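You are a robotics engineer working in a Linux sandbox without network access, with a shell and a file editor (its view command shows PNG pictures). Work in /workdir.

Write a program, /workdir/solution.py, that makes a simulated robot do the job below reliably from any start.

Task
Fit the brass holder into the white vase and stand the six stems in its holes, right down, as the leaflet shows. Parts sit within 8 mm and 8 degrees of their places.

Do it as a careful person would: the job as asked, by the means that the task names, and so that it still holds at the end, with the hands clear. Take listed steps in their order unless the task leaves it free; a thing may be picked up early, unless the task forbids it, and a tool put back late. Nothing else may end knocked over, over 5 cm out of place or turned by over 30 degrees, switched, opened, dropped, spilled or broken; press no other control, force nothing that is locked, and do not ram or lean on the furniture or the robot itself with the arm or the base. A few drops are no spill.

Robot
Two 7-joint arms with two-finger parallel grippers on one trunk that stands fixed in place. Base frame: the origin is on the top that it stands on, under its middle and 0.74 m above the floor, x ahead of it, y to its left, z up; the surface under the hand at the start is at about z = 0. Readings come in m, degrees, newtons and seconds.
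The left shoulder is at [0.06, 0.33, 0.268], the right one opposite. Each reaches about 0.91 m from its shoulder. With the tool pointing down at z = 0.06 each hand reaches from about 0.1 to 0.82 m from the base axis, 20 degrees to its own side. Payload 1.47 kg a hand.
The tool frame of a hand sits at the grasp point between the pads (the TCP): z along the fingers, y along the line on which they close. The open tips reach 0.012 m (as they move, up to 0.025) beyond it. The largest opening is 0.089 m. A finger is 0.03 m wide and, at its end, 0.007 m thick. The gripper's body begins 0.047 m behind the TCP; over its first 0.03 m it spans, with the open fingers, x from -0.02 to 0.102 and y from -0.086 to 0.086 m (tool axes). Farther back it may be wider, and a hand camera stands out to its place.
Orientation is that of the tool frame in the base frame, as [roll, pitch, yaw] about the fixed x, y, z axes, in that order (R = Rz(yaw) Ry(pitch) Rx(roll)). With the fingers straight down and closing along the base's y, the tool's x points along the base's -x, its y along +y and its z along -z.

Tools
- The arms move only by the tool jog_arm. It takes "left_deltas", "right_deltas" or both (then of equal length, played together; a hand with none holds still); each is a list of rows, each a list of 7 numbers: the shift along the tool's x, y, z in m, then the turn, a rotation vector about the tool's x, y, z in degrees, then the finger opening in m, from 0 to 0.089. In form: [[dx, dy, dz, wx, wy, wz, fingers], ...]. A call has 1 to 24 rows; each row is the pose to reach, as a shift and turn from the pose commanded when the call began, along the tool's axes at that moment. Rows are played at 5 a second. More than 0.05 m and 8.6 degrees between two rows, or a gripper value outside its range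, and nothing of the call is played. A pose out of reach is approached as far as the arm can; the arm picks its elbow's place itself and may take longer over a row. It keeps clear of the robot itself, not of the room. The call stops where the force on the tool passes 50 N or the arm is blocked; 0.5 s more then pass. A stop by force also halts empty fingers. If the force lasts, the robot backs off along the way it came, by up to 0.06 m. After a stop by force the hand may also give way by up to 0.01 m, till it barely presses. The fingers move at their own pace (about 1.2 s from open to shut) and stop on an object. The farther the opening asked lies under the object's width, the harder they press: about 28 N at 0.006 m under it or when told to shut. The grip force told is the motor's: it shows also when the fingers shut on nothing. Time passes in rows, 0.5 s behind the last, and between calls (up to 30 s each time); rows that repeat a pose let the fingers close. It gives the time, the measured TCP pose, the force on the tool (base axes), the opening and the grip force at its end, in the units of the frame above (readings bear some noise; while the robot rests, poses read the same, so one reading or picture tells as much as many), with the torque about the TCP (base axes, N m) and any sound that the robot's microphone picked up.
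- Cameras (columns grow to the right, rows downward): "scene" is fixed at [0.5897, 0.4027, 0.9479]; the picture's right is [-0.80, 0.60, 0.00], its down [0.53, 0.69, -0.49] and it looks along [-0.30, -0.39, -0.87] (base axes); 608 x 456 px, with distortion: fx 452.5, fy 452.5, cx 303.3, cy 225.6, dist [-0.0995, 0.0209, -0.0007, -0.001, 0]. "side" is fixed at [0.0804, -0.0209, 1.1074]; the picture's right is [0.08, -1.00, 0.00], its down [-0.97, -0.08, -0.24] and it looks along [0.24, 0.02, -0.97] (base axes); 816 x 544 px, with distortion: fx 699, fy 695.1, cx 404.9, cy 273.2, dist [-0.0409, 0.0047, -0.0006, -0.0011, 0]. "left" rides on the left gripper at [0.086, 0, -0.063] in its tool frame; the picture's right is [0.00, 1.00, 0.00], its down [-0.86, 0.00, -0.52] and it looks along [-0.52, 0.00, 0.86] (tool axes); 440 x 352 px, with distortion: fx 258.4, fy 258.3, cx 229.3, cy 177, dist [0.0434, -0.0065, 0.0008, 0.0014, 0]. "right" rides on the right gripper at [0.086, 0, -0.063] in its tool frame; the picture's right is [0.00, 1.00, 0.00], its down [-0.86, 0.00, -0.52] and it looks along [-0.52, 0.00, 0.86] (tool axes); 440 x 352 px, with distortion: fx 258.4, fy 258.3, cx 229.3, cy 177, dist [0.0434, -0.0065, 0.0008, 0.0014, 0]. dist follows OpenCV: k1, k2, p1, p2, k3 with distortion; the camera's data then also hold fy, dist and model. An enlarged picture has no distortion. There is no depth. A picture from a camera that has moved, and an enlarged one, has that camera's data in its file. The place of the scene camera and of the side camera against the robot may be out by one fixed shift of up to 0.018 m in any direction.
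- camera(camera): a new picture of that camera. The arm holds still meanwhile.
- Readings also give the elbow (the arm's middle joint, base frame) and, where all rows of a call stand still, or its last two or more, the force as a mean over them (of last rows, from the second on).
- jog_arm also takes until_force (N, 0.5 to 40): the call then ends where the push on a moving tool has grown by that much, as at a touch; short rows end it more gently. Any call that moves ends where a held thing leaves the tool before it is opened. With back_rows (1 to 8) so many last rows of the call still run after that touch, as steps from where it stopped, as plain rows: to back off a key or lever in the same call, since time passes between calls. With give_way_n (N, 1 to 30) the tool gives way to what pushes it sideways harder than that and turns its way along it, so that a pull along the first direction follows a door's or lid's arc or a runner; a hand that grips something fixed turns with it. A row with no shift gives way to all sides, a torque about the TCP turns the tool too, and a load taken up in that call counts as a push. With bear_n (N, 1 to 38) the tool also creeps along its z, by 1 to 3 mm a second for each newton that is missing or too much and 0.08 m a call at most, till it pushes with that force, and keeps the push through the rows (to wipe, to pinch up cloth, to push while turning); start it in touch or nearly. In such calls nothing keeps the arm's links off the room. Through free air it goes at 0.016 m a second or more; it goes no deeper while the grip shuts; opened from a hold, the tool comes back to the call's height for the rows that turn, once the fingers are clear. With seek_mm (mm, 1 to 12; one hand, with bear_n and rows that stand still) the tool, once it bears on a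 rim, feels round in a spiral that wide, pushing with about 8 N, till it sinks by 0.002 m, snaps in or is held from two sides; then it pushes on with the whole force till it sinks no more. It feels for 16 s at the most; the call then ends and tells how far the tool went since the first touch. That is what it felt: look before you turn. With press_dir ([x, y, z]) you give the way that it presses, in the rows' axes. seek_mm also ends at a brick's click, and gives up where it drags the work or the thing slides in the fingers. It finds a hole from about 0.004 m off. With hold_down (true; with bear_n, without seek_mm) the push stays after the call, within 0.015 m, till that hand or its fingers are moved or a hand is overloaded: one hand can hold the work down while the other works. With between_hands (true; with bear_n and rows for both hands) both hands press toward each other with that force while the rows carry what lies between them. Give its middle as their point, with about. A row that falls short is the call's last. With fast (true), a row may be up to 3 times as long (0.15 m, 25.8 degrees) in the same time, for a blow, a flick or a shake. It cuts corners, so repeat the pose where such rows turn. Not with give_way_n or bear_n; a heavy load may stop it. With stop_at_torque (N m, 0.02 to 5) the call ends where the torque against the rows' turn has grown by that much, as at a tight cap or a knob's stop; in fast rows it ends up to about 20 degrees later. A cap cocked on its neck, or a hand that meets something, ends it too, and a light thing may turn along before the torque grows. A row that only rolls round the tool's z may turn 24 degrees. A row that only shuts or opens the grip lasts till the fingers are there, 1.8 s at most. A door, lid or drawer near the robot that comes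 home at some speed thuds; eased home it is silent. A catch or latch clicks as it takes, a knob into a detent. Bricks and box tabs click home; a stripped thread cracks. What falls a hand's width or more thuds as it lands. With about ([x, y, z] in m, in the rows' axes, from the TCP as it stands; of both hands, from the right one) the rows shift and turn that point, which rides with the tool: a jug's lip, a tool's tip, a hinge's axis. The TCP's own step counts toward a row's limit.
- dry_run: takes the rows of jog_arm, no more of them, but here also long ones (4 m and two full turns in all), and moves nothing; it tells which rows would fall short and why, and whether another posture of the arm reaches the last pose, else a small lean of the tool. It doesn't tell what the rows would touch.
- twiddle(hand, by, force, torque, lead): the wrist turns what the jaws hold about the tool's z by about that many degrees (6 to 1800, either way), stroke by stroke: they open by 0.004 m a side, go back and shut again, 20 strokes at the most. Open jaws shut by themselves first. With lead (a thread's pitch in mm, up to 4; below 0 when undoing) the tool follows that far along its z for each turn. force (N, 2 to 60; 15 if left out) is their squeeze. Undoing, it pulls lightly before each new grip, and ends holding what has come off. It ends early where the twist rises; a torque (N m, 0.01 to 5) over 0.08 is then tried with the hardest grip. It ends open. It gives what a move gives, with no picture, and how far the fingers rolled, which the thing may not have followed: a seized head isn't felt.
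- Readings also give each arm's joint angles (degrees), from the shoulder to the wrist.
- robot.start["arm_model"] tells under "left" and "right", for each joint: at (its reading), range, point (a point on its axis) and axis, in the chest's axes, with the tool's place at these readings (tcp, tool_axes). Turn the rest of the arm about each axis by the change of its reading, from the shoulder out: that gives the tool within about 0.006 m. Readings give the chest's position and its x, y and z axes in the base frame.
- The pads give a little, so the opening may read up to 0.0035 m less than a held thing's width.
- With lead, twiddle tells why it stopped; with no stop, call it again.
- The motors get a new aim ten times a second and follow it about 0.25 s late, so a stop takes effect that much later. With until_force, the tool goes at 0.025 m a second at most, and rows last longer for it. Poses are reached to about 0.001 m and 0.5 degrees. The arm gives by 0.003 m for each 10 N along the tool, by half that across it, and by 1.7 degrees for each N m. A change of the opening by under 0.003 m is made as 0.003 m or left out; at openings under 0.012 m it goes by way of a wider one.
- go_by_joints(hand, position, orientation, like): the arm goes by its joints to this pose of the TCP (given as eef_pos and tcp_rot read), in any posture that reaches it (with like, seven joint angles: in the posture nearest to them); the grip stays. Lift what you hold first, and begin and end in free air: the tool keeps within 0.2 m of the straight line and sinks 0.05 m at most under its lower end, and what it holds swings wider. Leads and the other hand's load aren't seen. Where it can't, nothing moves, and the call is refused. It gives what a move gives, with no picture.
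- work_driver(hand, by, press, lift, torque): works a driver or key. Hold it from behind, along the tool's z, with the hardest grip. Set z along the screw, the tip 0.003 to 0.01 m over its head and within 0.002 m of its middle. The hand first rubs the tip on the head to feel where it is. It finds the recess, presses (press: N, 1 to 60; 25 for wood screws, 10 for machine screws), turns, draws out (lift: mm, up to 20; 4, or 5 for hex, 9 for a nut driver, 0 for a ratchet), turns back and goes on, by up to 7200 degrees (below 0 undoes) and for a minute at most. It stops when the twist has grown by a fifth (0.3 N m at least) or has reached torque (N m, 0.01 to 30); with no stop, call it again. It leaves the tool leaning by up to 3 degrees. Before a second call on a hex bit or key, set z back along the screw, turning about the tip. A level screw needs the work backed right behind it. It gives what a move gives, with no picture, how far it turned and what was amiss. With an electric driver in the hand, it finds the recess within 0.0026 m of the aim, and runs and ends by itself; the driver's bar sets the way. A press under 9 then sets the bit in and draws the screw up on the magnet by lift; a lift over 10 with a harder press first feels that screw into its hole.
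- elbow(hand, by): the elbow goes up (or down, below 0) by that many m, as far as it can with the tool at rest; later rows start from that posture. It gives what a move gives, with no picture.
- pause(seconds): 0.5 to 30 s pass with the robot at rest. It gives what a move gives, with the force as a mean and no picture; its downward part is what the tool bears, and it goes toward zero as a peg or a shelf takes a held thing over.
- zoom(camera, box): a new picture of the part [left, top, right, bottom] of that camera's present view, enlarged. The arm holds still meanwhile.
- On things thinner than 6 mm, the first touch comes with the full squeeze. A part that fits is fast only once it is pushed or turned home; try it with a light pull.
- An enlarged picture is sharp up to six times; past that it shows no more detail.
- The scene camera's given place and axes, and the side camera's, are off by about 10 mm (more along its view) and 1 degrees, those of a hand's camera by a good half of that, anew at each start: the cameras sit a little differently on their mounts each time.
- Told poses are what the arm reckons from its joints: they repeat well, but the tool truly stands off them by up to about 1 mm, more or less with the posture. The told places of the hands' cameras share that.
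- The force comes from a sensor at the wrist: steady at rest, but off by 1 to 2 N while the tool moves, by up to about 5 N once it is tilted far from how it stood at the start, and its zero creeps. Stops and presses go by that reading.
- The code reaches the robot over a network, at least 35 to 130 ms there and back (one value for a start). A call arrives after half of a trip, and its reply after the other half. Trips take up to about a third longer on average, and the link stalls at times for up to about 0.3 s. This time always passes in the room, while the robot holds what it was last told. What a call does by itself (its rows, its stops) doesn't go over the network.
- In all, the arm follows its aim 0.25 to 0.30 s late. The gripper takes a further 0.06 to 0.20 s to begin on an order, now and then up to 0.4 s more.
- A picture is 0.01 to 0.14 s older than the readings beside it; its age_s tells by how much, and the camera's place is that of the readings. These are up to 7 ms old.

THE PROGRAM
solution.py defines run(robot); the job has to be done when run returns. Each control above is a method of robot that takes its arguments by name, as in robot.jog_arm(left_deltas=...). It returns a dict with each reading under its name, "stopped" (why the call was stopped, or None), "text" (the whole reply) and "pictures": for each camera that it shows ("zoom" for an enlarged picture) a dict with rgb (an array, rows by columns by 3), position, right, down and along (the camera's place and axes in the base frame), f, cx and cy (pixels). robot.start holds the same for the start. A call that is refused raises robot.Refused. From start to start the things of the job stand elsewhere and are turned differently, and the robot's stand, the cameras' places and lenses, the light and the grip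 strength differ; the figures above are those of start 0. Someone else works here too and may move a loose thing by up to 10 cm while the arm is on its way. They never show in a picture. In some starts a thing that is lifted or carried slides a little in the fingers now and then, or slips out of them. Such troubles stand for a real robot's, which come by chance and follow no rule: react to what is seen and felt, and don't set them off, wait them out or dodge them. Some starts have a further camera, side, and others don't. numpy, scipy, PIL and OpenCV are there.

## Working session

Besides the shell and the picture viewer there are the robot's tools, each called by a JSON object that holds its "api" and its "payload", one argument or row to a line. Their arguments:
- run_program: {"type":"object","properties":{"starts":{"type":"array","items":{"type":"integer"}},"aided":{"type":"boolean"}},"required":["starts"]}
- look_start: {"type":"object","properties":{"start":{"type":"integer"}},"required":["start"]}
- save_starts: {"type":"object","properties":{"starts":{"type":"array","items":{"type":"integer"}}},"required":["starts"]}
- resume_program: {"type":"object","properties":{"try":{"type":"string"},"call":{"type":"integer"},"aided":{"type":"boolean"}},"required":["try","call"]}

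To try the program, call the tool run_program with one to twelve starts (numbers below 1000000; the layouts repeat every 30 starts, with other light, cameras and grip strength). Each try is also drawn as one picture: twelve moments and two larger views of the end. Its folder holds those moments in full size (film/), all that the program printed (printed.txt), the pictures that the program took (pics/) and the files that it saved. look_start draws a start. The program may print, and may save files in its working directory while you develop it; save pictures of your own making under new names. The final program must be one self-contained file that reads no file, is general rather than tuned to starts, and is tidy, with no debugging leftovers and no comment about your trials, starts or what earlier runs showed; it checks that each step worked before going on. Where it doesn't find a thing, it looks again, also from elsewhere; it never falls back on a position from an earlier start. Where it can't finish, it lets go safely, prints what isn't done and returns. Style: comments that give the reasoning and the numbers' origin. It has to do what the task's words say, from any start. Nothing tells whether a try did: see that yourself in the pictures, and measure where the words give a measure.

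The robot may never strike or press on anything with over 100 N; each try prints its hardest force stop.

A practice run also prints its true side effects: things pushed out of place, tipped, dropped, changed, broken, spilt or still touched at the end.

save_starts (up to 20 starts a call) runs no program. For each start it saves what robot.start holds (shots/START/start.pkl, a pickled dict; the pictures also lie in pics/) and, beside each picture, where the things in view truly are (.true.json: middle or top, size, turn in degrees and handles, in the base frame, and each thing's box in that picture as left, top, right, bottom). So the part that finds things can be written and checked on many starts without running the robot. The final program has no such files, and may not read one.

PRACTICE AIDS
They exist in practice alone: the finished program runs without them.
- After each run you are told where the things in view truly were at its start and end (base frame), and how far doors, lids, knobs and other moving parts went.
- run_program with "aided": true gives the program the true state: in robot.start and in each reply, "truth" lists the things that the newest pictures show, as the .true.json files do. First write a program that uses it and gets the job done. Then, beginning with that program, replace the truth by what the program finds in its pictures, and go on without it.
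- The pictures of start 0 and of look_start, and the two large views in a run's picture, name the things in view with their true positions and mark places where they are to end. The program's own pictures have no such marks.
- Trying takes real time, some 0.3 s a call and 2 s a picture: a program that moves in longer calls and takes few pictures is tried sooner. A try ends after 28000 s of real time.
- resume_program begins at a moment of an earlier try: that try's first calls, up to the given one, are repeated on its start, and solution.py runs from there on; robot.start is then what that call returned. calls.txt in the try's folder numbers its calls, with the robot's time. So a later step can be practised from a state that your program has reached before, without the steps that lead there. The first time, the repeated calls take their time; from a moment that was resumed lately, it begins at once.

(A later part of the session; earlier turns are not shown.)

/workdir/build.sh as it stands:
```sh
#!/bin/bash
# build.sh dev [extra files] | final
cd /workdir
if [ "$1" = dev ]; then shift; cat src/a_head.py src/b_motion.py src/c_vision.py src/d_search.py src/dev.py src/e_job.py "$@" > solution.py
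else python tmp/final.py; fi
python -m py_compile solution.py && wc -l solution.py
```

```bash
cd /workdir && cp solution.py tmp/final_v2.py && ./build.sh dev && for s in 228 217; do awk '{printf "%s:%s ", $1, substr($4,1,2)}' runs/043_start$s/calls.txt | cut -c1-1500; echo; echo; done
```

```text
1595 solution.py
1:ca 2:zo 3:zo 4:ca 5:zo 6:zo 7:go 8:go 9:go 10:ca 11:go 12:ca 13:go 14:go 15:ca 16:go 17:ca 18:go 19:ca 20:jo 21:go 22:ca 23:jo 24:ca 25:jo 26:jo 27:ca 28:jo 29:jo 30:ca 31:go 32:ca 33:jo 34:ca 35:jo 36:jo 37:ca 38:jo 39:jo 40:jo 41:jo 42:ca 43:jo 44:jo 45:jo 46:go 47:zo 48:jo 49:go 50:go 51:zo 52:jo 53:zo 54:jo 55:jo 56:jo 57:jo 58:jo 59:zo 60:go 61:go 62:go 63:ca 64:jo 65:zo 66:jo 67:jo 68:jo 69:jo 70:zo 71:go 72:jo 73:go 74:zo 75:jo 76:zo 77:jo 78:jo 79:jo 80:jo 81:jo 82:zo 83:go 84:go 85:ca 86:jo 87:zo 88:jo 89:jo 90:jo 91:jo 92:zo 93:go 94:go 95:zo 96:jo 97:zo 98:jo 99:jo 100:jo 101:jo 102:jo 103:zo 104:go 105:go 106:ca 107:jo 108:zo 109:jo 110:jo 111:jo 112:jo 113:zo 114:go 115:go 116:go 117:go 118:go 119:zo 120:jo 121:zo 122:jo 123:jo 124:jo 125:jo 126:jo 127:zo 128:go 129:go 130:go 131:ca 132:jo 133:zo 134:jo 135:jo 136:jo 137:jo 138:zo 139:go 140:go 141:go 142:zo 143:jo 144:zo 145:jo 146:jo 147:jo 148:jo 149:jo 150:zo 151:go 152:go 153:go 154:ca 155:jo 156:zo 157:jo 158:jo 159:jo 160:jo 161:zo 162:go 163:go 164:zo 165:jo 166:zo 167:jo 168:jo 169:jo 170:jo 171:jo 172:zo 173:go 174:go 175:ca 176:go 177:go 178:go 179:jo 180:jo 181:jo 182:jo 183:jo 184:go 185:ca 186:go 187:ca 188:go 189:jo 190:go 191:go 192:ca 193:go 194:ca 195:go 196:ca 197:go 198:go 199:zo 200:jo 201:go 202:go 203:go 204:zo 205:jo 206:zo 207:jo 208:jo 209:jo 210:jo 211:jo 212:zo 213:go 214:go 215:ca 216:jo 217:zo 218:jo 219:jo 220:jo 221:jo 222:zo 223:jo 224:jo 225:jo 226:jo 227:zo 228:go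 229:zo 230:g


1:ca 2:zo 3:zo 4:ca 5:zo 6:zo 7:go 8:go 9:ca 10:go 11:ca 12:go 13:go 14:ca 15:go 16:ca 17:go 18:ca 19:go 20:go 21:ca 22:go 23:ca 24:go 25:go 26:go 27:go 28:ca 29:go 30:ca 31:go 32:ca 33:jo 34:go 35:ca 36:jo 37:ca 38:jo 39:jo 40:ca 41:jo 42:jo 43:ca 44:jo 45:go 46:go 47:ca 48:go 49:ca 50:go 51:jo 52:go 53:ca 54:go 55:ca 56:go 57:ca 58:go 59:go 60:ca 61:go 62:ca 63:go 64:go 65:go 66:ca 67:go 68:ca 69:go 70:ca 71:jo 72:go 73:ca 74:jo 75:ca 76:jo 77:jo 78:ca 79:jo 80:jo 81:ca 82:go 83:ca 84:jo 85:ca 86:jo 87:jo 88:ca 89:jo 90:jo 91:jo 92:jo 93:ca 94:jo 95:ca 96:go 97:ca 98:jo 99:ca 100:jo 101:jo 102:ca 103:jo 104:jo 105:jo 106:jo 107:ca 108:jo 109:jo 110:jo 111:go 112:zo 113:jo 114:go 115:go 116:zo 117:jo 118:zo 119:jo 120:jo 121:jo 122:jo 123:jo 124:zo 125:go 126:go 127:go 128:ca 129:jo 130:zo 131:jo 132:jo 133:jo 134:jo 135:zo 136:go 137:go 138:go 139:jo 140:go 141:zo 142:jo 143:zo 144:jo 145:jo 146:jo 147:jo 148:jo 149:zo 150:go 151:go 152:jo 153:jo 154:jo 155:jo 156:jo 157:go 158:ca 159:go 160:ca 161:go 162:go 163:jo 164:go 165:go 166:ca 167:go 168:ca 169:go 170:ca 171:go 172:go 173:zo 174:go 175:jo 176:go 177:go 178:go 179:zo 180:jo 181:zo 182:jo 183:jo 184:jo 185:jo 186:jo 187:zo 188:go 189:go 190:go 191:go 192:ca 193:jo 194:zo 195:jo 196:jo 197:jo 198:jo 199:zo 200:go 201:go 202:zo 203:jo 204:zo 205:jo 206:jo 207:jo 208:jo 209:jo 210:zo 211:go 212:go 213:go 214:go 215:ca 216:jo 217:zo 218:jo 219:jo 220:jo 221:jo 222:zo 223:go 224:go 225:jo 226:go 227:go 228:zo 229:jo 230:z
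```

{"api": "run_program", "payload": {
  "starts": [228,217]
}}

```text
start 228: the program ran to its end; ended at 276 s after 199 calls; force stops 0; side effects: none; picture: runs/044_start228/film.png
truly, at the start (base frame, m): white vase middle [0.339, -0.128, 0.043], turned -115.0 degrees; brass stem holder middle [0.305, -0.54, 0.032], turned 116.0 degrees; yellow drumstick flower middle [0.246, 0.286, 0.036], turned -75.0 degrees; long eucalyptus sprig middle [0.294, 0.231, 0.036], turned -75.0 degrees; short eucalyptus sprig middle [0.282, 0.145, 0.036], turned -75.0 degrees; yellow drumstick flower middle [0.299, 0.082, 0.036], turned -75.0 degrees; long eucalyptus sprig middle [0.334, -0.313, 0.036], turned -80.0 degrees; short eucalyptus sprig middle [0.317, -0.403, 0.036], turned -80.0 degrees; vase parts board middle [0.303, 0.197, 0.02], turned -75.0 degrees; vase leaflet middle [0.643, -0.11, 0.133], turned -90.0 degrees; vase fittings board middle [0.352, -0.412, 0.02], turned -80.0 degrees
truly, at the end (base frame, m): white vase middle [0.338, -0.127, 0.043], turned -116.0 degrees; brass stem holder middle [0.338, -0.127, 0.076], turned 64.0 degrees; yellow drumstick flower middle [0.365, -0.073, 0.156], turned -125.0 degrees; long eucalyptus sprig middle [0.326, -0.152, 0.193], turned -124.0 degrees; short eucalyptus sprig middle [0.38, -0.041, 0.147], turned -168.0 degrees; yellow drumstick flower middle [0.312, -0.183, 0.156], turned 67.0 degrees; long eucalyptus sprig middle [0.351, -0.102, 0.193], turned -101.0 degrees; short eucalyptus sprig middle [0.295, -0.213, 0.147], turned 50.0 degrees; vase fittings board middle [0.352, -0.412, 0.02], turned -80.0 degrees
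The holder is in the vase and the six stems stand in it.

start 217: the program ran to its end; ended at 298 s after 211 calls; force stops 0; side effects: none; picture: runs/044_start217/film.png
truly, at the start (base frame, m): white vase middle [0.312, -0.105, 0.043], turned 86.0 degrees; brass stem holder middle [0.298, -0.526, 0.032], turned -115.0 degrees; yellow drumstick flower middle [0.286, 0.34, 0.036], turned -78.0 degrees; long eucalyptus sprig middle [0.331, 0.284, 0.036], turned -78.0 degrees; short eucalyptus sprig middle [0.316, 0.199, 0.036], turned -78.0 degrees; yellow drumstick flower middle [0.33, 0.135, 0.036], turned -78.0 degrees; long eucalyptus sprig middle [0.366, -0.317, 0.036], turned -106.0 degrees; short eucalyptus sprig middle [0.311, -0.39, 0.036], turned -106.0 degrees; vase parts board middle [0.339, 0.25, 0.02], turned -78.0 degrees; vase leaflet middle [0.651, -0.104, 0.133], turned -90.0 degrees; vase fittings board middle [0.338, -0.414, 0.02], turned -106.0 degrees
truly, at the end (base frame, m): white vase middle [0.311, -0.103, 0.043], turned 86.0 degrees; brass stem holder middle [0.312, -0.103, 0.076], turned -94.0 degrees; yellow drumstick flower middle [0.317, -0.042, 0.156], turned 104.0 degrees; long eucalyptus sprig middle [0.317, -0.076, 0.193], turned -115.0 degrees; short eucalyptus sprig middle [0.32, -0.007, 0.147], turned 94.0 degrees; yellow drumstick flower middle [0.306, -0.164, 0.156], turned 91.0 degrees; long eucalyptus sprig middle [0.307, -0.13, 0.193], turned -109.0 degrees; short eucalyptus sprig middle [0.305, -0.199, 0.147], turned 81.0 degrees; vase fittings board middle [0.338, -0.413, 0.02], turned -106.0 degrees
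The holder is in the vase and the six stems stand in it.
```

```bash
cd /workdir; ls; cat build.sh; grep -n "HOLE" runs/044_start228/log.txt | tail -20; ls runs/043_start228 | head; ls runs/043_start228/pics | tail -30
```

```text
__pycache__
build.sh
pics
runs
shots
solution.py
src
src_bak1
src_bak2
src_bak3
src_bak4
src_bak5
start0
tmp
#!/bin/bash
# build.sh dev [extra files] | final
cd /workdir
if [ "$1" = dev ]; then shift; cat src/a_head.py src/b_motion.py src/c_vision.py src/d_search.py src/dev.py src/e_job.py "$@" > solution.py
else python tmp/final.py; fi
python -m py_compile solution.py && wc -l solution.py
76:HOLE 0.9 [-0.6 -1.1 -1.   0.1  0.2 -0.1]
78:HOLE 0.93 [ 0.5  0.  -0.3  0.1  0.1  0. ]
109:HOLE 0.89 [-0.3 -0.3 -0.6  0.2  0.   0. ]
111:HOLE 0.96 [-0.1 -0.2 -0.   0.1 -0.   0.1]
138:HOLE 0.91 [ 0.1  0.3 -0.8  0.2  0.1  0. ]
140:HOLE 0.93 [ 0.1 -0.4 -0.2  0.1  0.   0. ]
148:HOLE 0.94 [-0.1 -0.9 -0.1  0.1  0.  -0. ]
181:HOLE 0.88 [ 1.5  0.6  0.7  0.  -0.1  0.1]
183:HOLE 0.95 [-0.5  0.6  0.6  0.  -0.1  0. ]
212:HOLE 0.87 [ 1.8 -0.2  0.5  0.1 -0.2 -0.2]
214:HOLE 0.98 [-0.5  0.6  0.5  0.1 -0.1  0. ]
242:HOLE 0.89 [-3.9 -1.3 -0.6 -0.1 -0.  -0. ]
244:HOLE 0.93 [ 1.   0.3 -0.1  0.  -0.1  0. ]
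calls.txt
film
film.png
pics
printed.txt
solution.py
204_left.json
204_left.png
216_left.json
216_left.png
218_left.json
218_left.png
223_right.json
223_right.png
226_right.json
226_right.png
228_right.json
228_right.png
232_zoom.json
232_zoom.png
237_zoom.json
237_zoom.png
240_zoom.json
240_zoom.png
246_zoom.json
246_zoom.png
249_right.json
249_right.png
251_zoom.json
251_zoom.png
257_zoom.json
257_zoom.png
262_zoom.json
262_zoom.png
264_zoom.json
264_zoom.png
```

```bash
cd /workdir; wc -l src/*; cat runs/043_start228/printed.txt; echo ----; cat runs/043_start217/printed.txt
```

```text
    99 src/a_head.py
   194 src/aided.py
   312 src/b_motion.py
    41 src/base.py
   266 src/c_vision.py
   145 src/d_search.py
    43 src/dev.py
   730 src/e_job.py
    16 src/hook_drop.py
    34 src/hook_side.py
    20 src/hook_vase.py
  1900 total
Trouble: the vase is not where it was.
The holder is in the vase and the six stems stand in it.
----
Trouble: what the right hand held has slipped out.
Trouble: the long stem's foot is not where it should be in the hand.
The holder is in the vase and the six stems stand in it.
```

```bash
cd /workdir; cat src/e_job.py
```

```text
# ------------------------------------------------------------------- hands

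class Hand(Arm):
    """An arm with its camera, and the pose in the tool frame of what it holds."""

    def __init__(self, robot, side, room):
        super().__init__(robot, side, room)
        self.lens = robot.start["pictures"][side]
        self.mount, self.gains, self.calibrated = MOUNT, np.ones(3), False
        self.held = self.origin = None

    def picture(self, at=None, times=1):
        """The whole picture, or a part about a place, enlarged."""
        if at is None:
            return self.robot.camera(camera=self.side)["pictures"][self.side]
        whole = View(self.lens, self.tool @ self.mount)
        half = whole.size / 2 / times
        middle = np.clip(whole.project(at), half, whole.size - half)
        box = np.rint(np.r_[middle - half, middle + half]).astype(int).tolist()
        return self.robot.zoom(camera=self.side, box=box)["pictures"]["zoom"]

    def view(self, picture):
        fingers = [apply(self.tool, body) for body in finger_bodies(self.opening)]
        return View({**picture, "rgb": picture["rgb"] * self.gains}, self.tool @ self.mount, fingers)

    def look(self, at=None, times=1):
        return self.view(self.picture(at, times))

    def calibrate(self):
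        """The camera sits up to 0.02 m off its told place; the open fingers in its picture show where it truly is."""
        self.robot.tag = "finger_open"  # DEV
        view = View(self.picture(), MOUNT)
        T, _ = fit([view], finger_outline, fingers_in(view), [0.003] * 3 + [0.008] * 3, 0.006)
        self.mount = inverse(T) @ MOUNT
        views = [View(self.picture(apply(self.tool, (0, y, -0.003)), 3), MOUNT) for y in (-0.045, 0.045)]
        T, support = fit(views, finger_outline, T, [0.002] * 3 + [0.01] * 3, 0.004, 0.0001)
        self.calibrated = support > 0.7
        self.mount, self.gains = (inverse(T) @ MOUNT, colour_gains(view, T)) if self.calibrated else (MOUNT, np.ones(3))
        log("MOUNT", self.side, support, six(T))  # DEV
        log("GAINS", self.gains.round(3))  # DEV

    def move(self, goal=None, **options):
        """Jog through free air."""
        why = self.jog(goal, **options)
        if why:
            raise Trouble(f"the {self.side} hand was stopped: {why}")

    def rise(self, height):
        self.move(shifted(self.aim, height * UP))

    def take(self, T, balls, width):
        """Close the fingers on the thing at T; their opening tells if they have it."""
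        self.jog(grip=0.0)
        self.grip = self.opening
        if abs(self.opening - width) > 0.002:
            found = self.opening
            self.release(width + 0.015)
            self.rise(0.08)
            raise Trouble(f"the {self.side} fingers closed to {found:.4f} m, not to {width} m")
        self.origin, self.held, self.width, self.grip = T, inverse(self.tool) @ T, self.opening, 0.0
        self.load = carried(self.held, balls)

    def release(self, opening):
        self.load = NOTHING
        self.jog(grip=opening)

    def carry(self, T, **options):
        """Jog what is held to a pose."""
        return self.jog(T @ inverse(self.held), **options)

    def set_down(self, most=0.5):
        """Lower what is held till it touches, and let go of it."""
        if len(self.load):
            self.jog(shifted(self.aim, -min(most, self.aim[2, 3]) * UP), step=0.004, until_force=4)
            self.release(self.width + 0.015)
            self.rise(0.08)

    def put_back(self):
        """Set what is held down where it was taken."""
        if len(self.load):
            over = shifted(self.origin @ inverse(self.held), 0.015 * UP)
            self.travel([[shifted(over, 0.075 * UP), over]], close=(), tips=finger_balls(self.width))
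            self.jog(over, until_force=4)
            self.set_down(0.018)


# ------------------------------------------------------------------- plans

DOWN = np.diag([-1.0, 1.0, -1.0])
# The height of the plate's top when it lies on the vase's rim.
SEATED = VASE[2] + PLATE[2]
HOLDER_BALLS = np.concatenate([beads((-0.068, y, z), (0.068, y, z), 0.02, 6) for y in (-0.011, 0.011) for z in (-0.01, -0.031)])
# The opening for the plate: 0.005 m to spare on each side.
WIDE = PLATE[1] + 0.01
# A stem is gripped this far from its foot: over the deepest bore and under the lowest leaves.
GRIPPED = 0.088
# The opening for a stalk: 0.007 m to spare on each side, and narrow enough to pass between its neighbours.
AJAR = 0.018
# The holes of each kind, in the leaflet's order.
PAIRS = {"long": (2, 3), "flower": (1, 4), "short": (0, 5)}
# Where the hand may stand round a hole, in degrees from its outer side. Across the row it is clearest
# of the other stems, and its camera sees most of the plate.
SIDES = [90, -90, 105, -105, 75, -75, 60, -60, 45, -45, 30, -30, 15, -15, 0]


def level(T, z):
    return frame((*T[:2, 3], z), UP, T[:3, 0])


def back(tool, by):
    return tool @ pose((0, 0, -by))


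def facing(T, like):
    """Of the two ways round for the holder or the vase, the one nearer to another pose."""
    return min(T, T @ spun(UP, 180), key=lambda way: angle_between(way, like))


def holder_grasps(H):
    """From above, across the plate; the fingertips reach 0.004 m past its underside, which leaves room for a slide."""
    return [H @ pose((0, 0, 0.003), turn(UP, yaw) @ DOWN) for yaw in (0, 180)]


def holder_ways(H):
    """Two places to look from, then down to the grasp."""
    return [[g @ pose((0, side, -0.11)), back(g, 0.11), g] for g in holder_grasps(H) for side in (0.06, -0.06)]


def tipped_ways(H):
    """Down over a holder on its side, to grip it across plate and plug; the fingertips end 0.007 m above its middle."""
    grasps = [H @ frame((0, 0.029, -HEIGHT / 2), (0, -1, 0), (x, 0, 0)) for x in (1, -1)]
    return [[back(g, 0.09), g, shifted(g, 0.09 * UP)] for g in grasps]


def righting_way(H, grasp):
    """How a holder that is gripped on its side comes to stand at H. Pushed from lying flat it would only slide.

    It is set on the plug's edge 48 degrees from upright. The fingers open by 0.01 m, and the tip on its top leads it
    on to 18 degrees, from where its weight takes it; meanwhile the hand comes upright, from under the plug."""
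    def about(point, degrees):
        return pose(point) @ spun((1, 0, 0), degrees) @ inverse(pose(point))

    pivot, tip = (0, -PLUG[1] / 2, -HEIGHT), (0, 0.007, 0)
    down = H @ about(pivot, 48) @ grasp
    push = [H @ about(pivot, 48 - 30 * s) @ about(tip, 72 * s) @ pose(-0.005 * UP) @ grasp for s in np.linspace(0, 1, 4)]
    return [shifted(down, 0.09 * UP), shifted(down, 0.012 * UP), down, *push, shifted(push[-1], 0.07 * UP)]


def vase_ways(V):
    """Two places from which the camera sees the vase past the held holder, then down into it."""
    return [[g @ pose((0.015, side, -0.09)), g @ pose((0.015, -side, -0.09)), back(g, 0.05), back(g, 0.005)]
            for g in holder_grasps(level(V, SEATED)) for side in (0.1, -0.1)]


def stem_balls(kind):
    """The stalk, and the ball or the leaves, in the stem's frame."""
    length = STEMS[kind][0]
    if kind == "flower":
        return np.r_[beads(0.003 * UP, (length - 0.03) * UP, 0.004, 14), [(0, 0, length - 0.012, 0.012)]]
    return np.r_[beads(0.003 * UP, (length - 0.09) * UP, 0.004, 11),
                 beads((length - 0.072) * UP, (length - 0.012) * UP, 0.019, 4)]


def stem_grasp(lean):
    """The tool in a stem's frame. It leans toward the foot, so that the camera sees the foot and clears the vase."""
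    c, s = np.cos(np.radians(lean)), np.sin(np.radians(lean))
    return back(frame(GRIPPED * UP, (-c, 0, -s), (s, 0, -c)), 0.012)


def pick_ways(S, grasp):
    """Two places to look from, down to the grasp and up; straight from above is preferred to a little from the side."""
    ways, extra = [], []
    for roll, side in itertools.product((0, 15, -15), (0.035, -0.035)):
        g = S @ spun(UP, roll) @ grasp
        looks = [shifted(g, 0.08 * UP + S[:3, :3] @ (0, y, 0.04)) for y in (side, -side)]
        ways.append(looks + [shifted(g, 0.05 * UP), g, shifted(g, 0.09 * UP)])
        extra.append(0.1 * abs(roll))
    return ways, extra


def hole_pose(H, k, side=90):
    """The frame of a stem whose foot is at a hole's mouth, with its x axis toward that side."""
    x, tilt, _ = HOLES[k]
    return H @ pose((x, 0, 0), turn((0, 1, 0), tilt)) @ spun(UP, side + (180 if x < 0 else 0))


def standing_pose(H, k):
    return back(hole_pose(H, k), HOLES[k][2])


def standing_balls(H, k, kind):
    return carried(standing_pose(H, k), stem_balls(kind))


def place_ways(H, k, grasp):
    """A place to look from, over the hole, into it, and away; and each side's extra cost."""
    ways = []
    for side in SIDES:
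        over, home = (hole_pose(H, k, side) @ pose(z * UP) @ grasp for z in (0.012, -HOLES[k][2]))
        ways.append([over @ pose((0.018, 0, -0.052)), over, home, back(home, 0.06)])
    return ways, [(0.016 * (abs(side) - 90)) ** 2 for side in SIDES]


def cheapest(hand, ways, extra=0, **setting):
    """The cost of the hand's best way, with the other arm out of the way; 99 if it has none."""
    extra = np.zeros(len(ways)) + extra
    return min((cost + extra[way] for cost, way, _ in hand.postures(ways, near=READY, other=ASIDE, **setting)), default=99)


# --------------------------------------------------------------------- job

# Places from which the hands' cameras, looking down, cover the table within reach.
SPOTS = np.array([(0.35, 0.1, 0.42), (0.35, 0.3, 0.42), (0.37, -0.12, 0.42), (0.35, -0.33, 0.42), (0.34, -0.53, 0.42)])


class Stem:
    def __init__(self, kind, T):
        self.kind, self.pose = kind, T

    def head(self):
        return apply(self.pose, STEMS[self.kind][1] * UP)


class Job:
    def __init__(self, robot):
        self.robot, self.room = robot, Room()
        self.left, self.right = self.hands = [Hand(robot, side, self.room) for side in ("left", "right")]
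        self.left.other, self.right.other = self.right, self.left
        self.holder = self.vase = None
        self.seated = False
        self.lying, self.standing = [], {}
        self.attempts, self.troubles, self.repeats = collections.Counter(), collections.Counter(), 0

    # What is where

    def furnish(self):
        """Tell the arms' planner where things are."""
        room = self.room
        room.things = {"stand": room.things["stand"]}
        room.things.update({stem: carried(stem.pose, stem_balls(stem.kind)) for stem in self.lying})
        room.light = self.lying
        room.things.update({k: standing_balls(self.holder, k, kind) for k, kind in self.standing.items()})
        if self.seated:
            self.vase = level(self.holder, VASE[2])
        elif self.holder is not None:
            room.things["holder"] = carried(self.holder, HOLDER_BALLS)
        if self.vase is not None:
            room.boxes["vase"] = level(self.vase, SEATED / 2), (*VASE[:2], SEATED)

    def on_table(self, point):
        """The leaflet's drawings of the parts are not the parts."""
        return self.room.leaflet is None or apply(inverse(self.room.leaflet), point)[0] < 0.01

    def find_leaflet(self, views):
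        found = [(score, T) for view in views for T, score in leaflet_guesses(view) if score > 0.5]
        if found:
            self.room.leaflet = max(found, key=lambda f: f[0])[1]

    def find_holder(self, views):
        """Its top is at one of three heights: on the table or a board, in the vase, or on the vase's rim."""
        found = []
        for view, z in itertools.product(views, (0.052, SEATED, 0.125)):
            for T, score in holder_guesses(view, z):
                if score > 0.8 and self.on_table(T[:3, 3]):
                    T, support = fit([view], holder_outline, T, [0.004, 0.004, 0.006, 0.06, 0.08, 0.04])
                    found += [(score + support, T)] * (support > 0.65)
        return max(found, key=lambda f: f[0], default=(0, None))[1]

    def find_tipped_holder(self, views):
        """From afar a board's edge or the vase's rim can pass for the holder on its side; two close views tell."""
        spread = [0.004, 0.006, 0.006, 0.12, 0.04, 0.06]
        found = [fit([view], tipped_outline, T, spread) for view in views for T in tipped_guesses(view)
                 if self.on_table(T[:3, 3]) and distance(level(T, VASE[2]), self.vase) > 0.075]
        for _ in range(3):
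            T, support = max(found, key=lambda f: f[1], default=(None, 0))
            if support < 0.75:
                break
            found = [f for f in found if distance(f[0], T) > 0.06]
            close = list(self.look_down([(*T[:2, 3] + aside, 0.3) for aside in (-0.02, 0.02)]))
            guesses = [T] + [guess for view in close for guess in tipped_guesses(view) if distance(guess, T) < 0.08]
            H, support = max((fit(close or views, tipped_outline, guess, spread) for guess in guesses), key=lambda f: f[1])
            log("TIPPED", six(T), round(support, 2), six(H), np.degrees(np.arcsin(H[2, 2])).round())  # DEV
            if support > 0.75 and H[2, 3] < 0.05:
                return H
        return None

    def find_vase(self, views):
        found = []
        for view in views:
            for T, score in vase_guesses(view):
                if score > 1.1 and self.on_table(T[:3, 3]):
                    T, support = fit([view], vase_outline, T, [0.004, 0.004, 0.001, 0.002, 0.002, 0.04])
                    found += [(score, level(T, VASE[2]))] * (support > 0.8)
        return max(found, key=lambda f: f[0], default=(0, None))[1]

    def find_stems(self, views):
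        """A stem is of the kind that most pictures show; one taken from straight above it places it best."""
        found = [(Stem(kind, T), score, view.eye) for view in views for kind, T, score in stems_in(view)]
        found.sort(key=lambda f: np.linalg.norm((f[0].head() - f[2])[:2]) - f[1])
        # From above, a stem that stands in the vase looks like one that lies on the table behind it.
        heads = [apply(standing_pose(self.holder, k), STEMS[kind][1] * UP) for k, kind in self.standing.items()]
        seen = [stem for stem, _, eye in found if self.on_table(stem.head())
                and all(np.linalg.norm(np.cross(head - eye, unit(stem.head() - eye))) > 0.025 for head in heads)]
        groups, stems = [], []
        while seen:
            groups.append([stem for stem in seen if np.linalg.norm(stem.head() - seen[0].head()) < 0.03])
            seen = [stem for stem in seen if stem not in groups[-1]]
        for group in sorted(groups, key=len, reverse=True):
            stem = max(group, key=lambda stem: sum(other.kind == stem.kind for other in group))
            if ([other.kind for other in stems] + list(self.standing.values())).count(stem.kind) < 2:
                stems.append(stem)
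        return stems

    def note_holder(self, H, slack):
        """Its two ends look alike; the holes keep their numbers if the end nearer to the former one is taken."""
< truncated lines 318-447 >
...ne.
        if support < 0.6:
            raise Trouble("the holder is not where it was")
        grasp = H @ inverse(self.holder) @ way[2]
        hand.move(back(grasp, 0.04))
        met = hand.jog(grasp, step=0.01, until_force=6)
        # Someone may have moved it since the look.
        self.robot.tag = "holder_last"  # DEV
        H, support = fit([hand.look()], holder_outline, H, [0.003] * 3 + [0.02] * 3)
        log("LAST", round(support, 2), six(inverse(grasp) @ H @ inverse(inverse(way[2]) @ self.holder)))  # DEV
        if met or support < 0.8:
            hand.rise(0.08)
            raise Trouble("the holder is not between the fingers")
        hand.take(H, HOLDER_BALLS, PLATE[1])
        self.holder = None
        self.furnish()
        hand.rise(0.1)
        return hand

    def see_held_holder(self, hand):
        """It may slide or tip between the pads; returns the picture."""
        self.robot.tag = "holder_held"  # DEV
        view = hand.look()
        H, support = fit([view], holder_outline, hand.tool @ hand.held, [0.005, 0.001, 0.005, 0.04, 0.1, 0.02])
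        log("HELD", round(support, 2), six(inverse(hand.tool @ hand.held) @ H))  # DEV
        if support < 0.8:
            hand.jog()
            raise Trouble("the holder does not show between the fingers")
        hand.held = inverse(hand.tool) @ H
        hand.load = carried(hand.held, HOLDER_BALLS)
        return view

    def lower_holder(self, hand):
        """One try at putting the plug into the vase; tells if it went in.

        The plug has under a millimetre of play. So it goes in tilted, one corner first and well clear of the
        walls, nudges the vase into line with that corner, and only then comes level and goes down."""
        seat = facing(level(self.vase, SEATED), hand.tool @ hand.held)
        # The corner's edge 0.005 m over the plug's bottom is kept level with the rim; the other corners are 0.003 m over it.
        corner = np.array([PLUG[0] / 2, PLUG[1] / 2, 0.005 - HEIGHT])
        tilt = turn((0, 1, 0), 3.2) @ turn((1, 0, 0), -12)

        def at(aside, height, axes):
            return seat @ pose((*(corner[:2] + aside), height - PLATE[2]), axes) @ pose(-corner)

        hand.move(at(-0.003, 0.02, tilt) @ inverse(hand.held), rest=1)
        self.see_held_holder(hand)
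        # The corner enters without a touch, and the vase slides at about 4 N; more means that the plug is on the rim.
        for T, force in (at(-0.003, 0, tilt), 4), (at(0.002, 0, tilt), 12), (at(0.0025, 0, np.eye(3)), 12):
            if hand.carry(T, step=0.003, until_force=force):
                return False
        # The fingertips meet the rim a few millimetres before the plate does. With no touch, no vase is there.
        touched = hand.carry(at(0.002, -PLUG[2], np.eye(3)), step=0.004, until_force=8)
        self.see_held_holder(hand)
        H = hand.tool @ hand.held
        log("SEAT", six(inverse(seat) @ H))  # DEV
        return touched and H[2, 3] < SEATED + 0.012 and H[2, 2] > np.cos(np.radians(3))

    def fit_holder(self):
        hand = self.take_holder()
        for _ in range(3):
            self.see_held_holder(hand)
            ways = vase_ways(self.vase)
            way = ways[hand.travel(ways, close=("vase",))]
            views = [self.see_held_holder(hand)]
            hand.move(way[1], rest=1)
            views.append(self.see_held_holder(hand))
            V, support = fit(views, vase_outline, self.vase, [0.004, 0.004, 0.001, 0.002, 0.002, 0.04])
            log("VFIT", round(support, 2), six(inverse(self.vase) @ V))  # DEV
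            if support < 0.7:
                raise Trouble("the vase is not where it was")
            self.vase = level(V, VASE[2])
            self.furnish()
            hand.move(way[2])
            if self.lower_holder(hand):
                break
            hand.jog(shifted(hand.aim, 0.07 * UP))
        else:
            raise Trouble("the holder does not go into the vase")
        self.holder = level(hand.tool @ hand.held, SEATED)
        # Ease the fingertips off the rim before they open, so that they do not drag the vase.
        hand.rise(0.0015)
        hand.release(0.072)
        hand.rise(0.1)
        self.inspect()
        if not self.seated:
            raise Trouble("the holder does not sit right down")

    # The stems

    def choose(self, kind):
        """The hand, stem, hole and lean to go on with, so that the other stem of the kind gets a good way too.

        A lean of 40 degrees is best for sight and room; others are weighed if it is awkward or has failed."""
        stems = [stem for stem in self.lying if stem.kind == kind]
        holes = [k for k in PAIRS[kind] if k not in self.standing]
        options = []
        for lean in (40, 30, 45):
            grasp = stem_grasp(lean)
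            tips = np.r_[finger_balls(AJAR), carried(inverse(grasp), stem_balls(kind))]
            for hand in self.hands:
                picks = [cheapest(hand, *pick_ways(stem.pose, grasp), close=(stem,), tips=finger_balls(AJAR)) for stem in stems]
                for k in holes if min(picks) < 99 else ():
                    # Reckon with the other hole of the pair being filled first.
                    self.room.things[5 - k] = standing_balls(self.holder, 5 - k, kind)
                    place = cheapest(hand, *place_ways(self.holder, k, grasp), close=("vase",), tips=tips)
                    self.furnish()
                    options += [(pick + place + 0.15 * abs(lean - 40) + 3 * self.attempts[hand, k, lean], hand, stem, k, lean)
                                for stem, pick in zip(stems, picks)]
            plans = [plan for plan in itertools.combinations(options, len(stems))
                     if len({step[2] for step in plan}) == len({step[3] for step in plan}) == len(stems)]
            best = min(plans, key=lambda plan: sum(step[0] for step in plan), default=())
            if best and max(step[0] for step in best) < 11:
                break
        log("PLAN", kind, [(round(s[0], 1), s[1].side, s[3], s[4]) for s in best])  # DEV
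        if not options:
            raise Trouble(f"no hand reaches the {kind} stem")
        return min(best or options, key=lambda step: step[0] + 2 * (not step[1].other.parked()))[1:]

    def take_stem(self, hand, stem, grasp):
        """Place the stalk by two close pictures, and by two more if it lies far from where it was thought; then lift it."""
        self.use(hand, AJAR)
        for _ in range(3):
            ways, extra = pick_ways(stem.pose, grasp)
            way = ways[hand.travel(ways, extra, close=(stem,))]
            middle = apply(stem.pose, 0.035 * UP)
            self.robot.tag = "stem_look"  # DEV
            views = [hand.look(middle, 1.5)]
            hand.move(way[1], rest=1)
            views.append(hand.look(middle, 1.5))
            S, contrast = stalk_near(views, stem.pose @ pose(0.03 * UP), 0.07, 0.022)
            log("STALK", np.round(STATS, 2))  # DEV
            # The sprigs differ by 0.065 m in length, so a foot within 0.03 m also bears out the kind.
            S = foot_in(views, back(S, 0.03), 0.03, 0.05)
            if S is None or contrast < 0.06:
                raise Trouble(f"the {stem.kind} stem is not where it was")
            S, _ = stalk_near(views, S, 0.1, 0.003)
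            log("STEM", stem.kind, np.round(STATS, 2), six(inverse(stem.pose) @ S), "z", S[2, 3].round(4), "pitch", np.degrees(S[2, 2]).round(2), S[:3, 3].round(4), S[:3, 2].round(4))  # DEV
            goal = frame(S[:3, 3], S[:3, 2], UP) @ inverse(stem.pose) @ way[3]
            stem.pose = frame(S[:3, 3], S[:3, 2], UP)
            self.furnish()
            if distance(goal, way[3]) < 0.012:
                break
        hand.move(shifted(goal, 0.05 * UP))
        hand.move(shifted(goal, 0.025 * UP))
        if hand.jog(goal, step=0.005, rest=1, until_force=3):
            # A stem off its rests is taken with the fingers' corners; they come forward by 0.002 m as they close.
            hand.rise(0.003)
        hand.take(stem.pose, stem_balls(stem.kind), 2 * STALK)
        # The pads have centred the stalk between them.
        hand.held = frame(hand.held[:3, 3] * (1, 0, 1), hand.held[:3, 2] * (1, 0, 1), -UP)
        self.lying.remove(stem)
        self.furnish()
        hand.rise(0.09)
        self.robot.tag = "stem_held"  # DEV
        if not self.see_foot(hand, hand.look((hand.tool @ hand.held)[:3, 3], 2)):
            raise Trouble(f"the {stem.kind} stem's foot is not where it should be in the hand")

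    def see_foot(self, hand, view):
        """The stem may slide between the pads. Notes where its foot is now, and tells if that showed."""
        S, contrast = stalk_near([view], hand.tool @ hand.held @ pose(0.012 * UP), 0.03, 0.004)
        log("INHAND", np.round(STATS, 2), six(inverse(hand.tool @ hand.held) @ back(S, 0.012)))  # DEV
        S = foot_in([view], back(S, 0.012), 0.014)
        log("FOOT", np.round(STATS, 4))  # DEV
        if S is None or contrast < 0.06:
            return False
        hand.held = pose(apply(inverse(hand.tool), S[:3, 3]), hand.held[:3, :3])
        return True

    def see_seated_holder(self, view, spread):
        """The holder's pose as this view has it, so that the camera's errors are the same for the hole and the foot."""
        H, support = fit([view], holder_outline, self.holder, [spread, spread, 0.001, 0.004, 0.004, 7 * spread], 3 * spread)
        log("HOLE", round(support, 2), six(inverse(self.holder) @ H))  # DEV
        if support < 0.7:
            raise Trouble("the vase is not where it was")
        self.holder = level(H, SEATED)
        self.furnish()
        return H

    def push_stem(self, hand, k, side):
        """Look at the foot and its hole in one picture, and push; tells how deep the foot was when it met something."""
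        over = hole_pose(self.holder, k, side) @ pose(0.012 * UP)
        hand.move(over @ inverse(hand.held), rest=1)
        self.robot.tag = "hole_pre"  # DEV
        view = hand.look(over[:3, 3], 2)
        hole = hole_pose(self.see_seated_holder(view, 0.0015), k, side)
        self.see_foot(hand, view)
        hand.carry(hole @ pose(0.005 * UP))
        # A stem slides in freely; it is aimed past the bore's bottom, so that only a touch ends the push.
        hand.carry(back(hole, HOLES[k][2] + 0.007), step=0.004, until_force=7)
        foot = apply(inverse(hole), (hand.tool @ hand.held)[:3, 3])
        log("DEPTH", k, ((foot + HOLES[k][2] * UP) * 1000).round(1))  # DEV
        return -foot[2]

    def stand_stem(self, hand, kind, k):
        """The hand's camera lies in the plane between the pads, so it cannot tell how a stem has
        slid or tipped in that plane: only on which line of sight the foot is. Touch tells the rest."""
        ways, extra = place_ways(self.holder, k, inverse(hand.held))
        side = SIDES[hand.travel(ways, extra, close=("vase",))]
        self.robot.tag = "hole_look"  # DEV
        log("SIDE", side)  # DEV
        self.see_seated_holder(hand.look(), 0.004)
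        # After a miss the foot may have been on the plate or a little way down the countersink.
        sinkings, tippings = itertools.cycle((0.001, 0, 0.0025)), itertools.cycle((-3, 6, -9, 6))
        for _ in range(7):
            depth = self.push_stem(hand, k, side)
            # Within about half of the 0.008 m that the task allows, the touch was the bore's bottom.
            if abs(depth - HOLES[k][2]) < 0.0045:
                break
            eye, foot = (hand.tool @ hand.mount)[:3, 3], (hand.tool @ hand.held)[:3, 3]
            hand.jog(shifted(hand.aim, (0.012 + depth) * hole_pose(self.holder, k)[:3, 2]))
            if 0.015 < depth < HOLES[k][2]:
                # It binds in the bore, which takes about 3 degrees of slant: try other slants.
                hand.held = hand.held @ spun((0, 1, 0), next(tippings))
            else:
                # The foot is where its line of sight meets the plate, and the stem has tipped about the pads.
                along = np.clip((SEATED - next(sinkings) - foot[2]) / min(unit(foot - eye)[2], -0.2), -0.012, 0.012)
                foot = hand.held[:3, 3] + along * unit(hand.held[:3, 3] - hand.mount[:3, 3])
                hand.held = frame(foot, apply(hand.held, GRIPPED * UP) - foot, -UP)
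        else:
            hand.jog(back(hand.aim, 0.05))
            raise Trouble(f"the {kind} stem does not go down into its hole")
        hand.release(AJAR)
        self.standing[k] = kind
        self.furnish()
        hand.move(back(hand.aim, 0.06))
        self.robot.tag = "hole_out"  # DEV
        if not self.stands(hand.look(hole_pose(self.holder, k)[:3, 3], 2), k):
            raise Trouble(f"the {kind} stem did not stay in its hole")

    # The whole

    def proceed(self):
        self.survey()
        if not self.seated:
            self.fit_holder()
        for kind in PAIRS:
            while any(stem.kind == kind for stem in self.lying):
                hand, stem, k, lean = self.choose(kind)
                self.attempts[hand, k, lean] += 1
                self.take_stem(hand, stem, stem_grasp(lean))
                self.stand_stem(hand, kind, k)
        self.inspect()
        if self.undone():
            raise Trouble("the last look shows that " + " and ".join(self.undone()))

    def succeeds(self, step):
        try:
            step()
        except (Trouble, self.robot.Refused) as trouble:
            print(f"Trouble: {trouble}.")
            case = str(trouble), len(self.undone())
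            self.repeats = self.troubles[case] = self.troubles[case] + 1
            log("TROUBLE", trouble)  # DEV
            return False
        return True

    def work(self):
        """After a trouble, what is held is set down, and the job goes on from a new look at the table."""
        for hand in self.hands:
            hand.calibrate()
        self.find_leaflet([hand.view(hand.lens) for hand in self.hands])
        for _ in range(12):
            done = all(self.succeeds(step) for step in (self.left.put_back, self.right.put_back, self.proceed))
            # The same trouble for the fourth time at the same stage will not go away.
            if done or self.repeats == 4:
                break
        # Done or not, the hands end empty and clear of the vase.
        for hand in sorted(self.hands, key=lambda hand: -len(hand.load)):
            for step in (hand.put_back, hand.set_down, hand.park):
                self.succeeds(step)

    def undone(self):
        return ["the holder is not in the vase"] * (not self.seated) + [
            f"hole {k + 1} has no {kind} stem" for kind, holes in PAIRS.items() for k in holes if k not in self.standing]


def run(robot):
    robot = Recorder(robot)  # DEV
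    job = Job(robot)
    job.work()
    robot.save()  # DEV
    undone = job.undone()
    print("Not done: " + "; ".join(undone) + "." if undone else "The holder is in the vase and the six stems stand in it.")
```

```bash
cd /workdir; ls runs/043_start228/pics | grep -E "^1(6|7|8)" ; sed -n 165,185p runs/043_start228/calls.txt | cut -c1-200; sed -n 195,260p runs/044_start228/log.txt | cut -c1-200
```

```text
163_zoom.json
163_zoom.png
168_zoom.json
168_zoom.png
170_zoom.json
170_zoom.png
176_zoom.json
176_zoom.png
181_right.json
181_right.png
183_zoom.json
183_zoom.png
189_zoom.json
189_zoom.png
165 222.8 s jog_arm
166 222.8 s zoom
167 224.1 s jog_arm
168 225.0 s jog_arm
169 226.8 s jog_arm
170 228.2 s jog_arm
171 229.6 s jog_arm
172 229.7 s zoom
173 232.8 s go_by_joints
174 235.8 s go_by_joints
175 235.9 s camera
176 238.5 s go_by_joints
177 240.4 s go_by_joints
178 242.4 s go_by_joints
179 246.0 s jog_arm
180 247.8 s jog_arm
181 248.8 s jog_arm
182 250.1 s jog_arm
183 251.9 s jog_arm
184 253.8 s go_by_joints
185 253.8 s camera
right swing t 203.4 [ 12.   7. -11. 117.  13.  84.  52.] dq [ 3. -0. -3.  0.  0. -0. -0.] None
right swing t 206.3 [  8.  10. -15. 126.   2.  87. 155.] dq [ 2.  0. -2. -0.  0.  0. -0.] None
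right jog t 207.8 [ 0.3568 -0.4314  0.1249] err [-0.  -0.5  0. ] f [0.3, 0.3, -0.2] m [-0.02, 0.05, 0.03] op 0.018 None
STALK [0.17]
STEM short [0.17] [-0.6  1.5 -0.5  0.   0.4  0. ] z 0.0354 pitch 0.36 [ 0.2163 -0.4204  0.0354] [0.9832 0.1824 0.0063]
right jog t 209.2 [ 0.3102 -0.4053  0.0952] err [-0.6  0.   0.3] f [0.5, 0.1, -0.2] m [-0.01, 0.08, 0.02] op 0.018 None
right jog t 210.2 [ 0.3101 -0.4058  0.0695] err [-0.7 -0.5 -0.4] f [0.2, 0.1, -0.2] m [-0.02, 0.03, 0.01] op 0.018 None
right jog t 212.2 [ 0.3106 -0.4063  0.0446] err [-0.2 -1.  -0.3] f [0.3, 0.3, 0.0] m [-0.04, 0.04, 0.03] op 0.018 None
right jog t 214.0 [ 0.3104 -0.4058  0.0448] err [-0.4 -0.5 -0.1] f [-0.4, 2.5, 1.2] m [0.0, 0.07, -0.06] op 0.0044 None
right jog t 215.4 [ 0.3108 -0.4059  0.1354] err [-0.  -0.6  0.5] f [0.5, 0.1, 0.0] m [-0.02, 0.06, 0.03] op 0.0044 None
INHAND [0.15] [-0.   0.3  0.   0.6  0.   0. ]
FOOT [0.     0.8701]
right travel choice 0 cost 3.53 of 88
right swing t 218.5 [  8.  -4. -19. 122.   1.  86.  54.] dq [ 6. -0. -6. -0. -0.  0.  0.] None
right swing t 221.2 [  9. -12. -16. 112.   5.  86. -43.] dq [ 2. -0. -2.  0. -0. -0.  1.] None
right swing t 222.7 [-13.   1.  -1. 129.  29. 100. -13.] dq [ 10.  -0. -10.   0.   0.   0.  -0.] None
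SIDE 90
HOLE 0.87 [ 1.8 -0.2  0.5  0.1 -0.2 -0.2]
right jog t 224.1 [ 0.2932 -0.2388  0.1895] err [-0.5 -0.   0.2] f [0.7, 0.4, -0.3] m [-0.02, 0.07, 0.1] op 0.0044 None
HOLE 0.98 [-0.5  0.6  0.5  0.1 -0.1  0. ]
INHAND [0.19] [ 0.  -0.4  0.  -0.8 -0.  -0. ]
FOOT [-0.0015  0.891 ]
right jog t 225.1 [ 0.2944 -0.2369  0.1851] err [-0.  -0.7 -0. ] f [0.6, 0.5, -0.2] m [-0.04, 0.07, 0.1] op 0.0044 None
right jog t 228.8 [ 0.306  -0.2118  0.141 ] err [-1.8 -3.3  3.9] f [-1.1, -1.0, 1.1] m [-0.13, 0.14, 0.15] op 0.0044 stopped in row 15 (right hand): the force on the tool changed by as much as was ask
DEPTH 0 [-0.3 -1.4 -1.7]
right jog t 230.0 [ 0.3064 -0.2117  0.141 ] err [0.4 0.1 0. ] f [0.8, 0.4, -0.1] m [-0.04, 0.08, 0.12] op 0.018 None
right jog t 232.0 [ 0.3384 -0.2491  0.174 ] err [0.1 1.3 0.3] f [0.2, 0.4, 0.0] m [-0.04, 0.01, 0.05] op 0.018 None
STANDS 0 0.16
PLAN short [(np.float64(8.0), 'left', 5, 40)]
right swing t 235.2 [-45. -25.   0. 120.   0.  85. -14.] dq [ 2. -0. -1.  0. -0. -0.  0.] None
left travel choice 1 cost 3.73 of 117
left swing t 238.2 [  -4.    2.   19.  136.   18.   79. -160.] dq [ 0. -0. -0.  0.  0. -0.  0.] None
left jog t 239.8 [0.3219 0.1188 0.1249] err [ 0.5 -0.2 -0.3] f [0.0, -0.1, 0.5] m [0.01, -0.05, 0.0] op 0.018 None
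STALK [0.18]
STEM short [0.18] [ 0.7  0.   0.5 -0.  -0.6  0. ] z 0.0367 pitch -0.59 [0.1817 0.1191 0.0367] [ 0.9682  0.25   -0.0103]
left jog t 241.1 [0.2744 0.1436 0.0946] err [-0.1  0.6 -0.3] f [0.0, -0.4, 0.4] m [0.05, -0.04, -0.03] op 0.018 None
left jog t 241.9 [0.2742 0.1436 0.0698] err [-0.3  0.6 -0.1] f [0.1, -0.2, 0.3] m [0.02, -0.03, -0.01] op 0.018 None
left jog t 244.0 [0.2746 0.1436 0.0448] err [ 0.1  0.6 -0.1] f [-0.2, -0.4, 0.5] m [0.05, -0.08, -0.02] op 0.018 None
left jog t 245.4 [0.2747 0.1434 0.0449] err [0.2 0.4 0. ] f [0.1, -1.4, 0.8] m [0.05, -0.06, -0.07] op 0.0044 None
left jog t 246.8 [0.2738 0.1435 0.1351] err [-0.7  0.5  0.2] f [-0.2, -0.4, -0.1] m [0.03, -0.04, -0.02] op 0.0044 None
INHAND [0.18] [-0.   0.1  0.   0.   0.   0. ]
FOOT [0.001  0.8491]
left travel choice 8 cost 4.07 of 40
left swing t 249.3 [  5.  -2.   9. 130.  52.  67. -85.] dq [-9.  0.  8. -0.  0.  0. -0.] None
left swing t 251.6 [ -2.  -5.  16. 144.  78.  67. -16.] dq [-1. -0.  1. -0.  0.  0. -0.] None
left swing t 253.8 [  0.  -8.  15. 157. 104.  67.  54.] dq [-2.  0.  2. -0. -0.  1. -0.] None
SIDE 45
HOLE 0.89 [-3.9 -1.3 -0.6 -0.1 -0.  -0. ]
left jog t 255.2 [ 0.3879 -0.0103  0.186 ] err [-0.   0.2  0.3] f [-0.1, 0.1, 0.1] m [0.03, 0.01, 0.02] op 0.0044 None
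HOLE 0.93 [ 1.   0.3 -0.1  0.  -0.1  0. ]
INHAND [0.32] [ 0.  -0.3  0.   0.   0.   0. ]
FOOT [0.0003 0.8936]
left jog t 256.1 [ 0.3861 -0.0128  0.1795] err [-0.   0.3 -0.3] f [-0.2, -0.1, 0.1] m [0.02, -0.01, 0.04] op 0.0044 None
left jog t 259.9 [ 0.3743 -0.0377  0.1372] err [1.5 2.9 5.5] f [-0.2, 0.0, 1.2] m [0.02, -0.04, 0.05] op 0.0044 stopped in row 15 (left hand): the force on the tool changed by as much as was asked; th
DEPTH 5 [ 0.1 -0.4 -0.6]
left jog t 260.9 [ 0.374  -0.0375  0.1367] err [-0.3  0.2 -0.5] f [-0.2, 0.1, 0.2] m [0.02, 0.0, 0.03] op 0.018 None
left jog t 262.1 [0.3655 0.0199 0.152 ] err [-0.4  0.2 -0.6] f [-0.2, 0.1, 0.2] m [0.02, -0.01, 0.02] op 0.018 None
STANDS 5 0.34
left travel choice 0 cost 1.9 of 93
left swing t 265.3 [-26. -16.  -8. 134.  53.  73. -45.] dq [ 2.  0. -2. -0. -0. -0.  0.] None
left swing t 267.1 [ 14. -15.  14. 138.  29.  80. -83.] dq [ 0.  0. -0. -0. -0.  0. -0.] None
left swing t 268.8 [  49.  -13.   20.  130.   -9.   50. -132.] dq [-1. -0.  1.  0.  0. -0. -0.] None
INSPECT left 0.94 [ 0.3  0.7 -1.2  0.2 -0.   0.2] [ 337.5 -126.9   97.8    0.2    0.1   64.3]
STANDS 2 0.27
STANDS 3 0.27
STANDS 1 0.2
```

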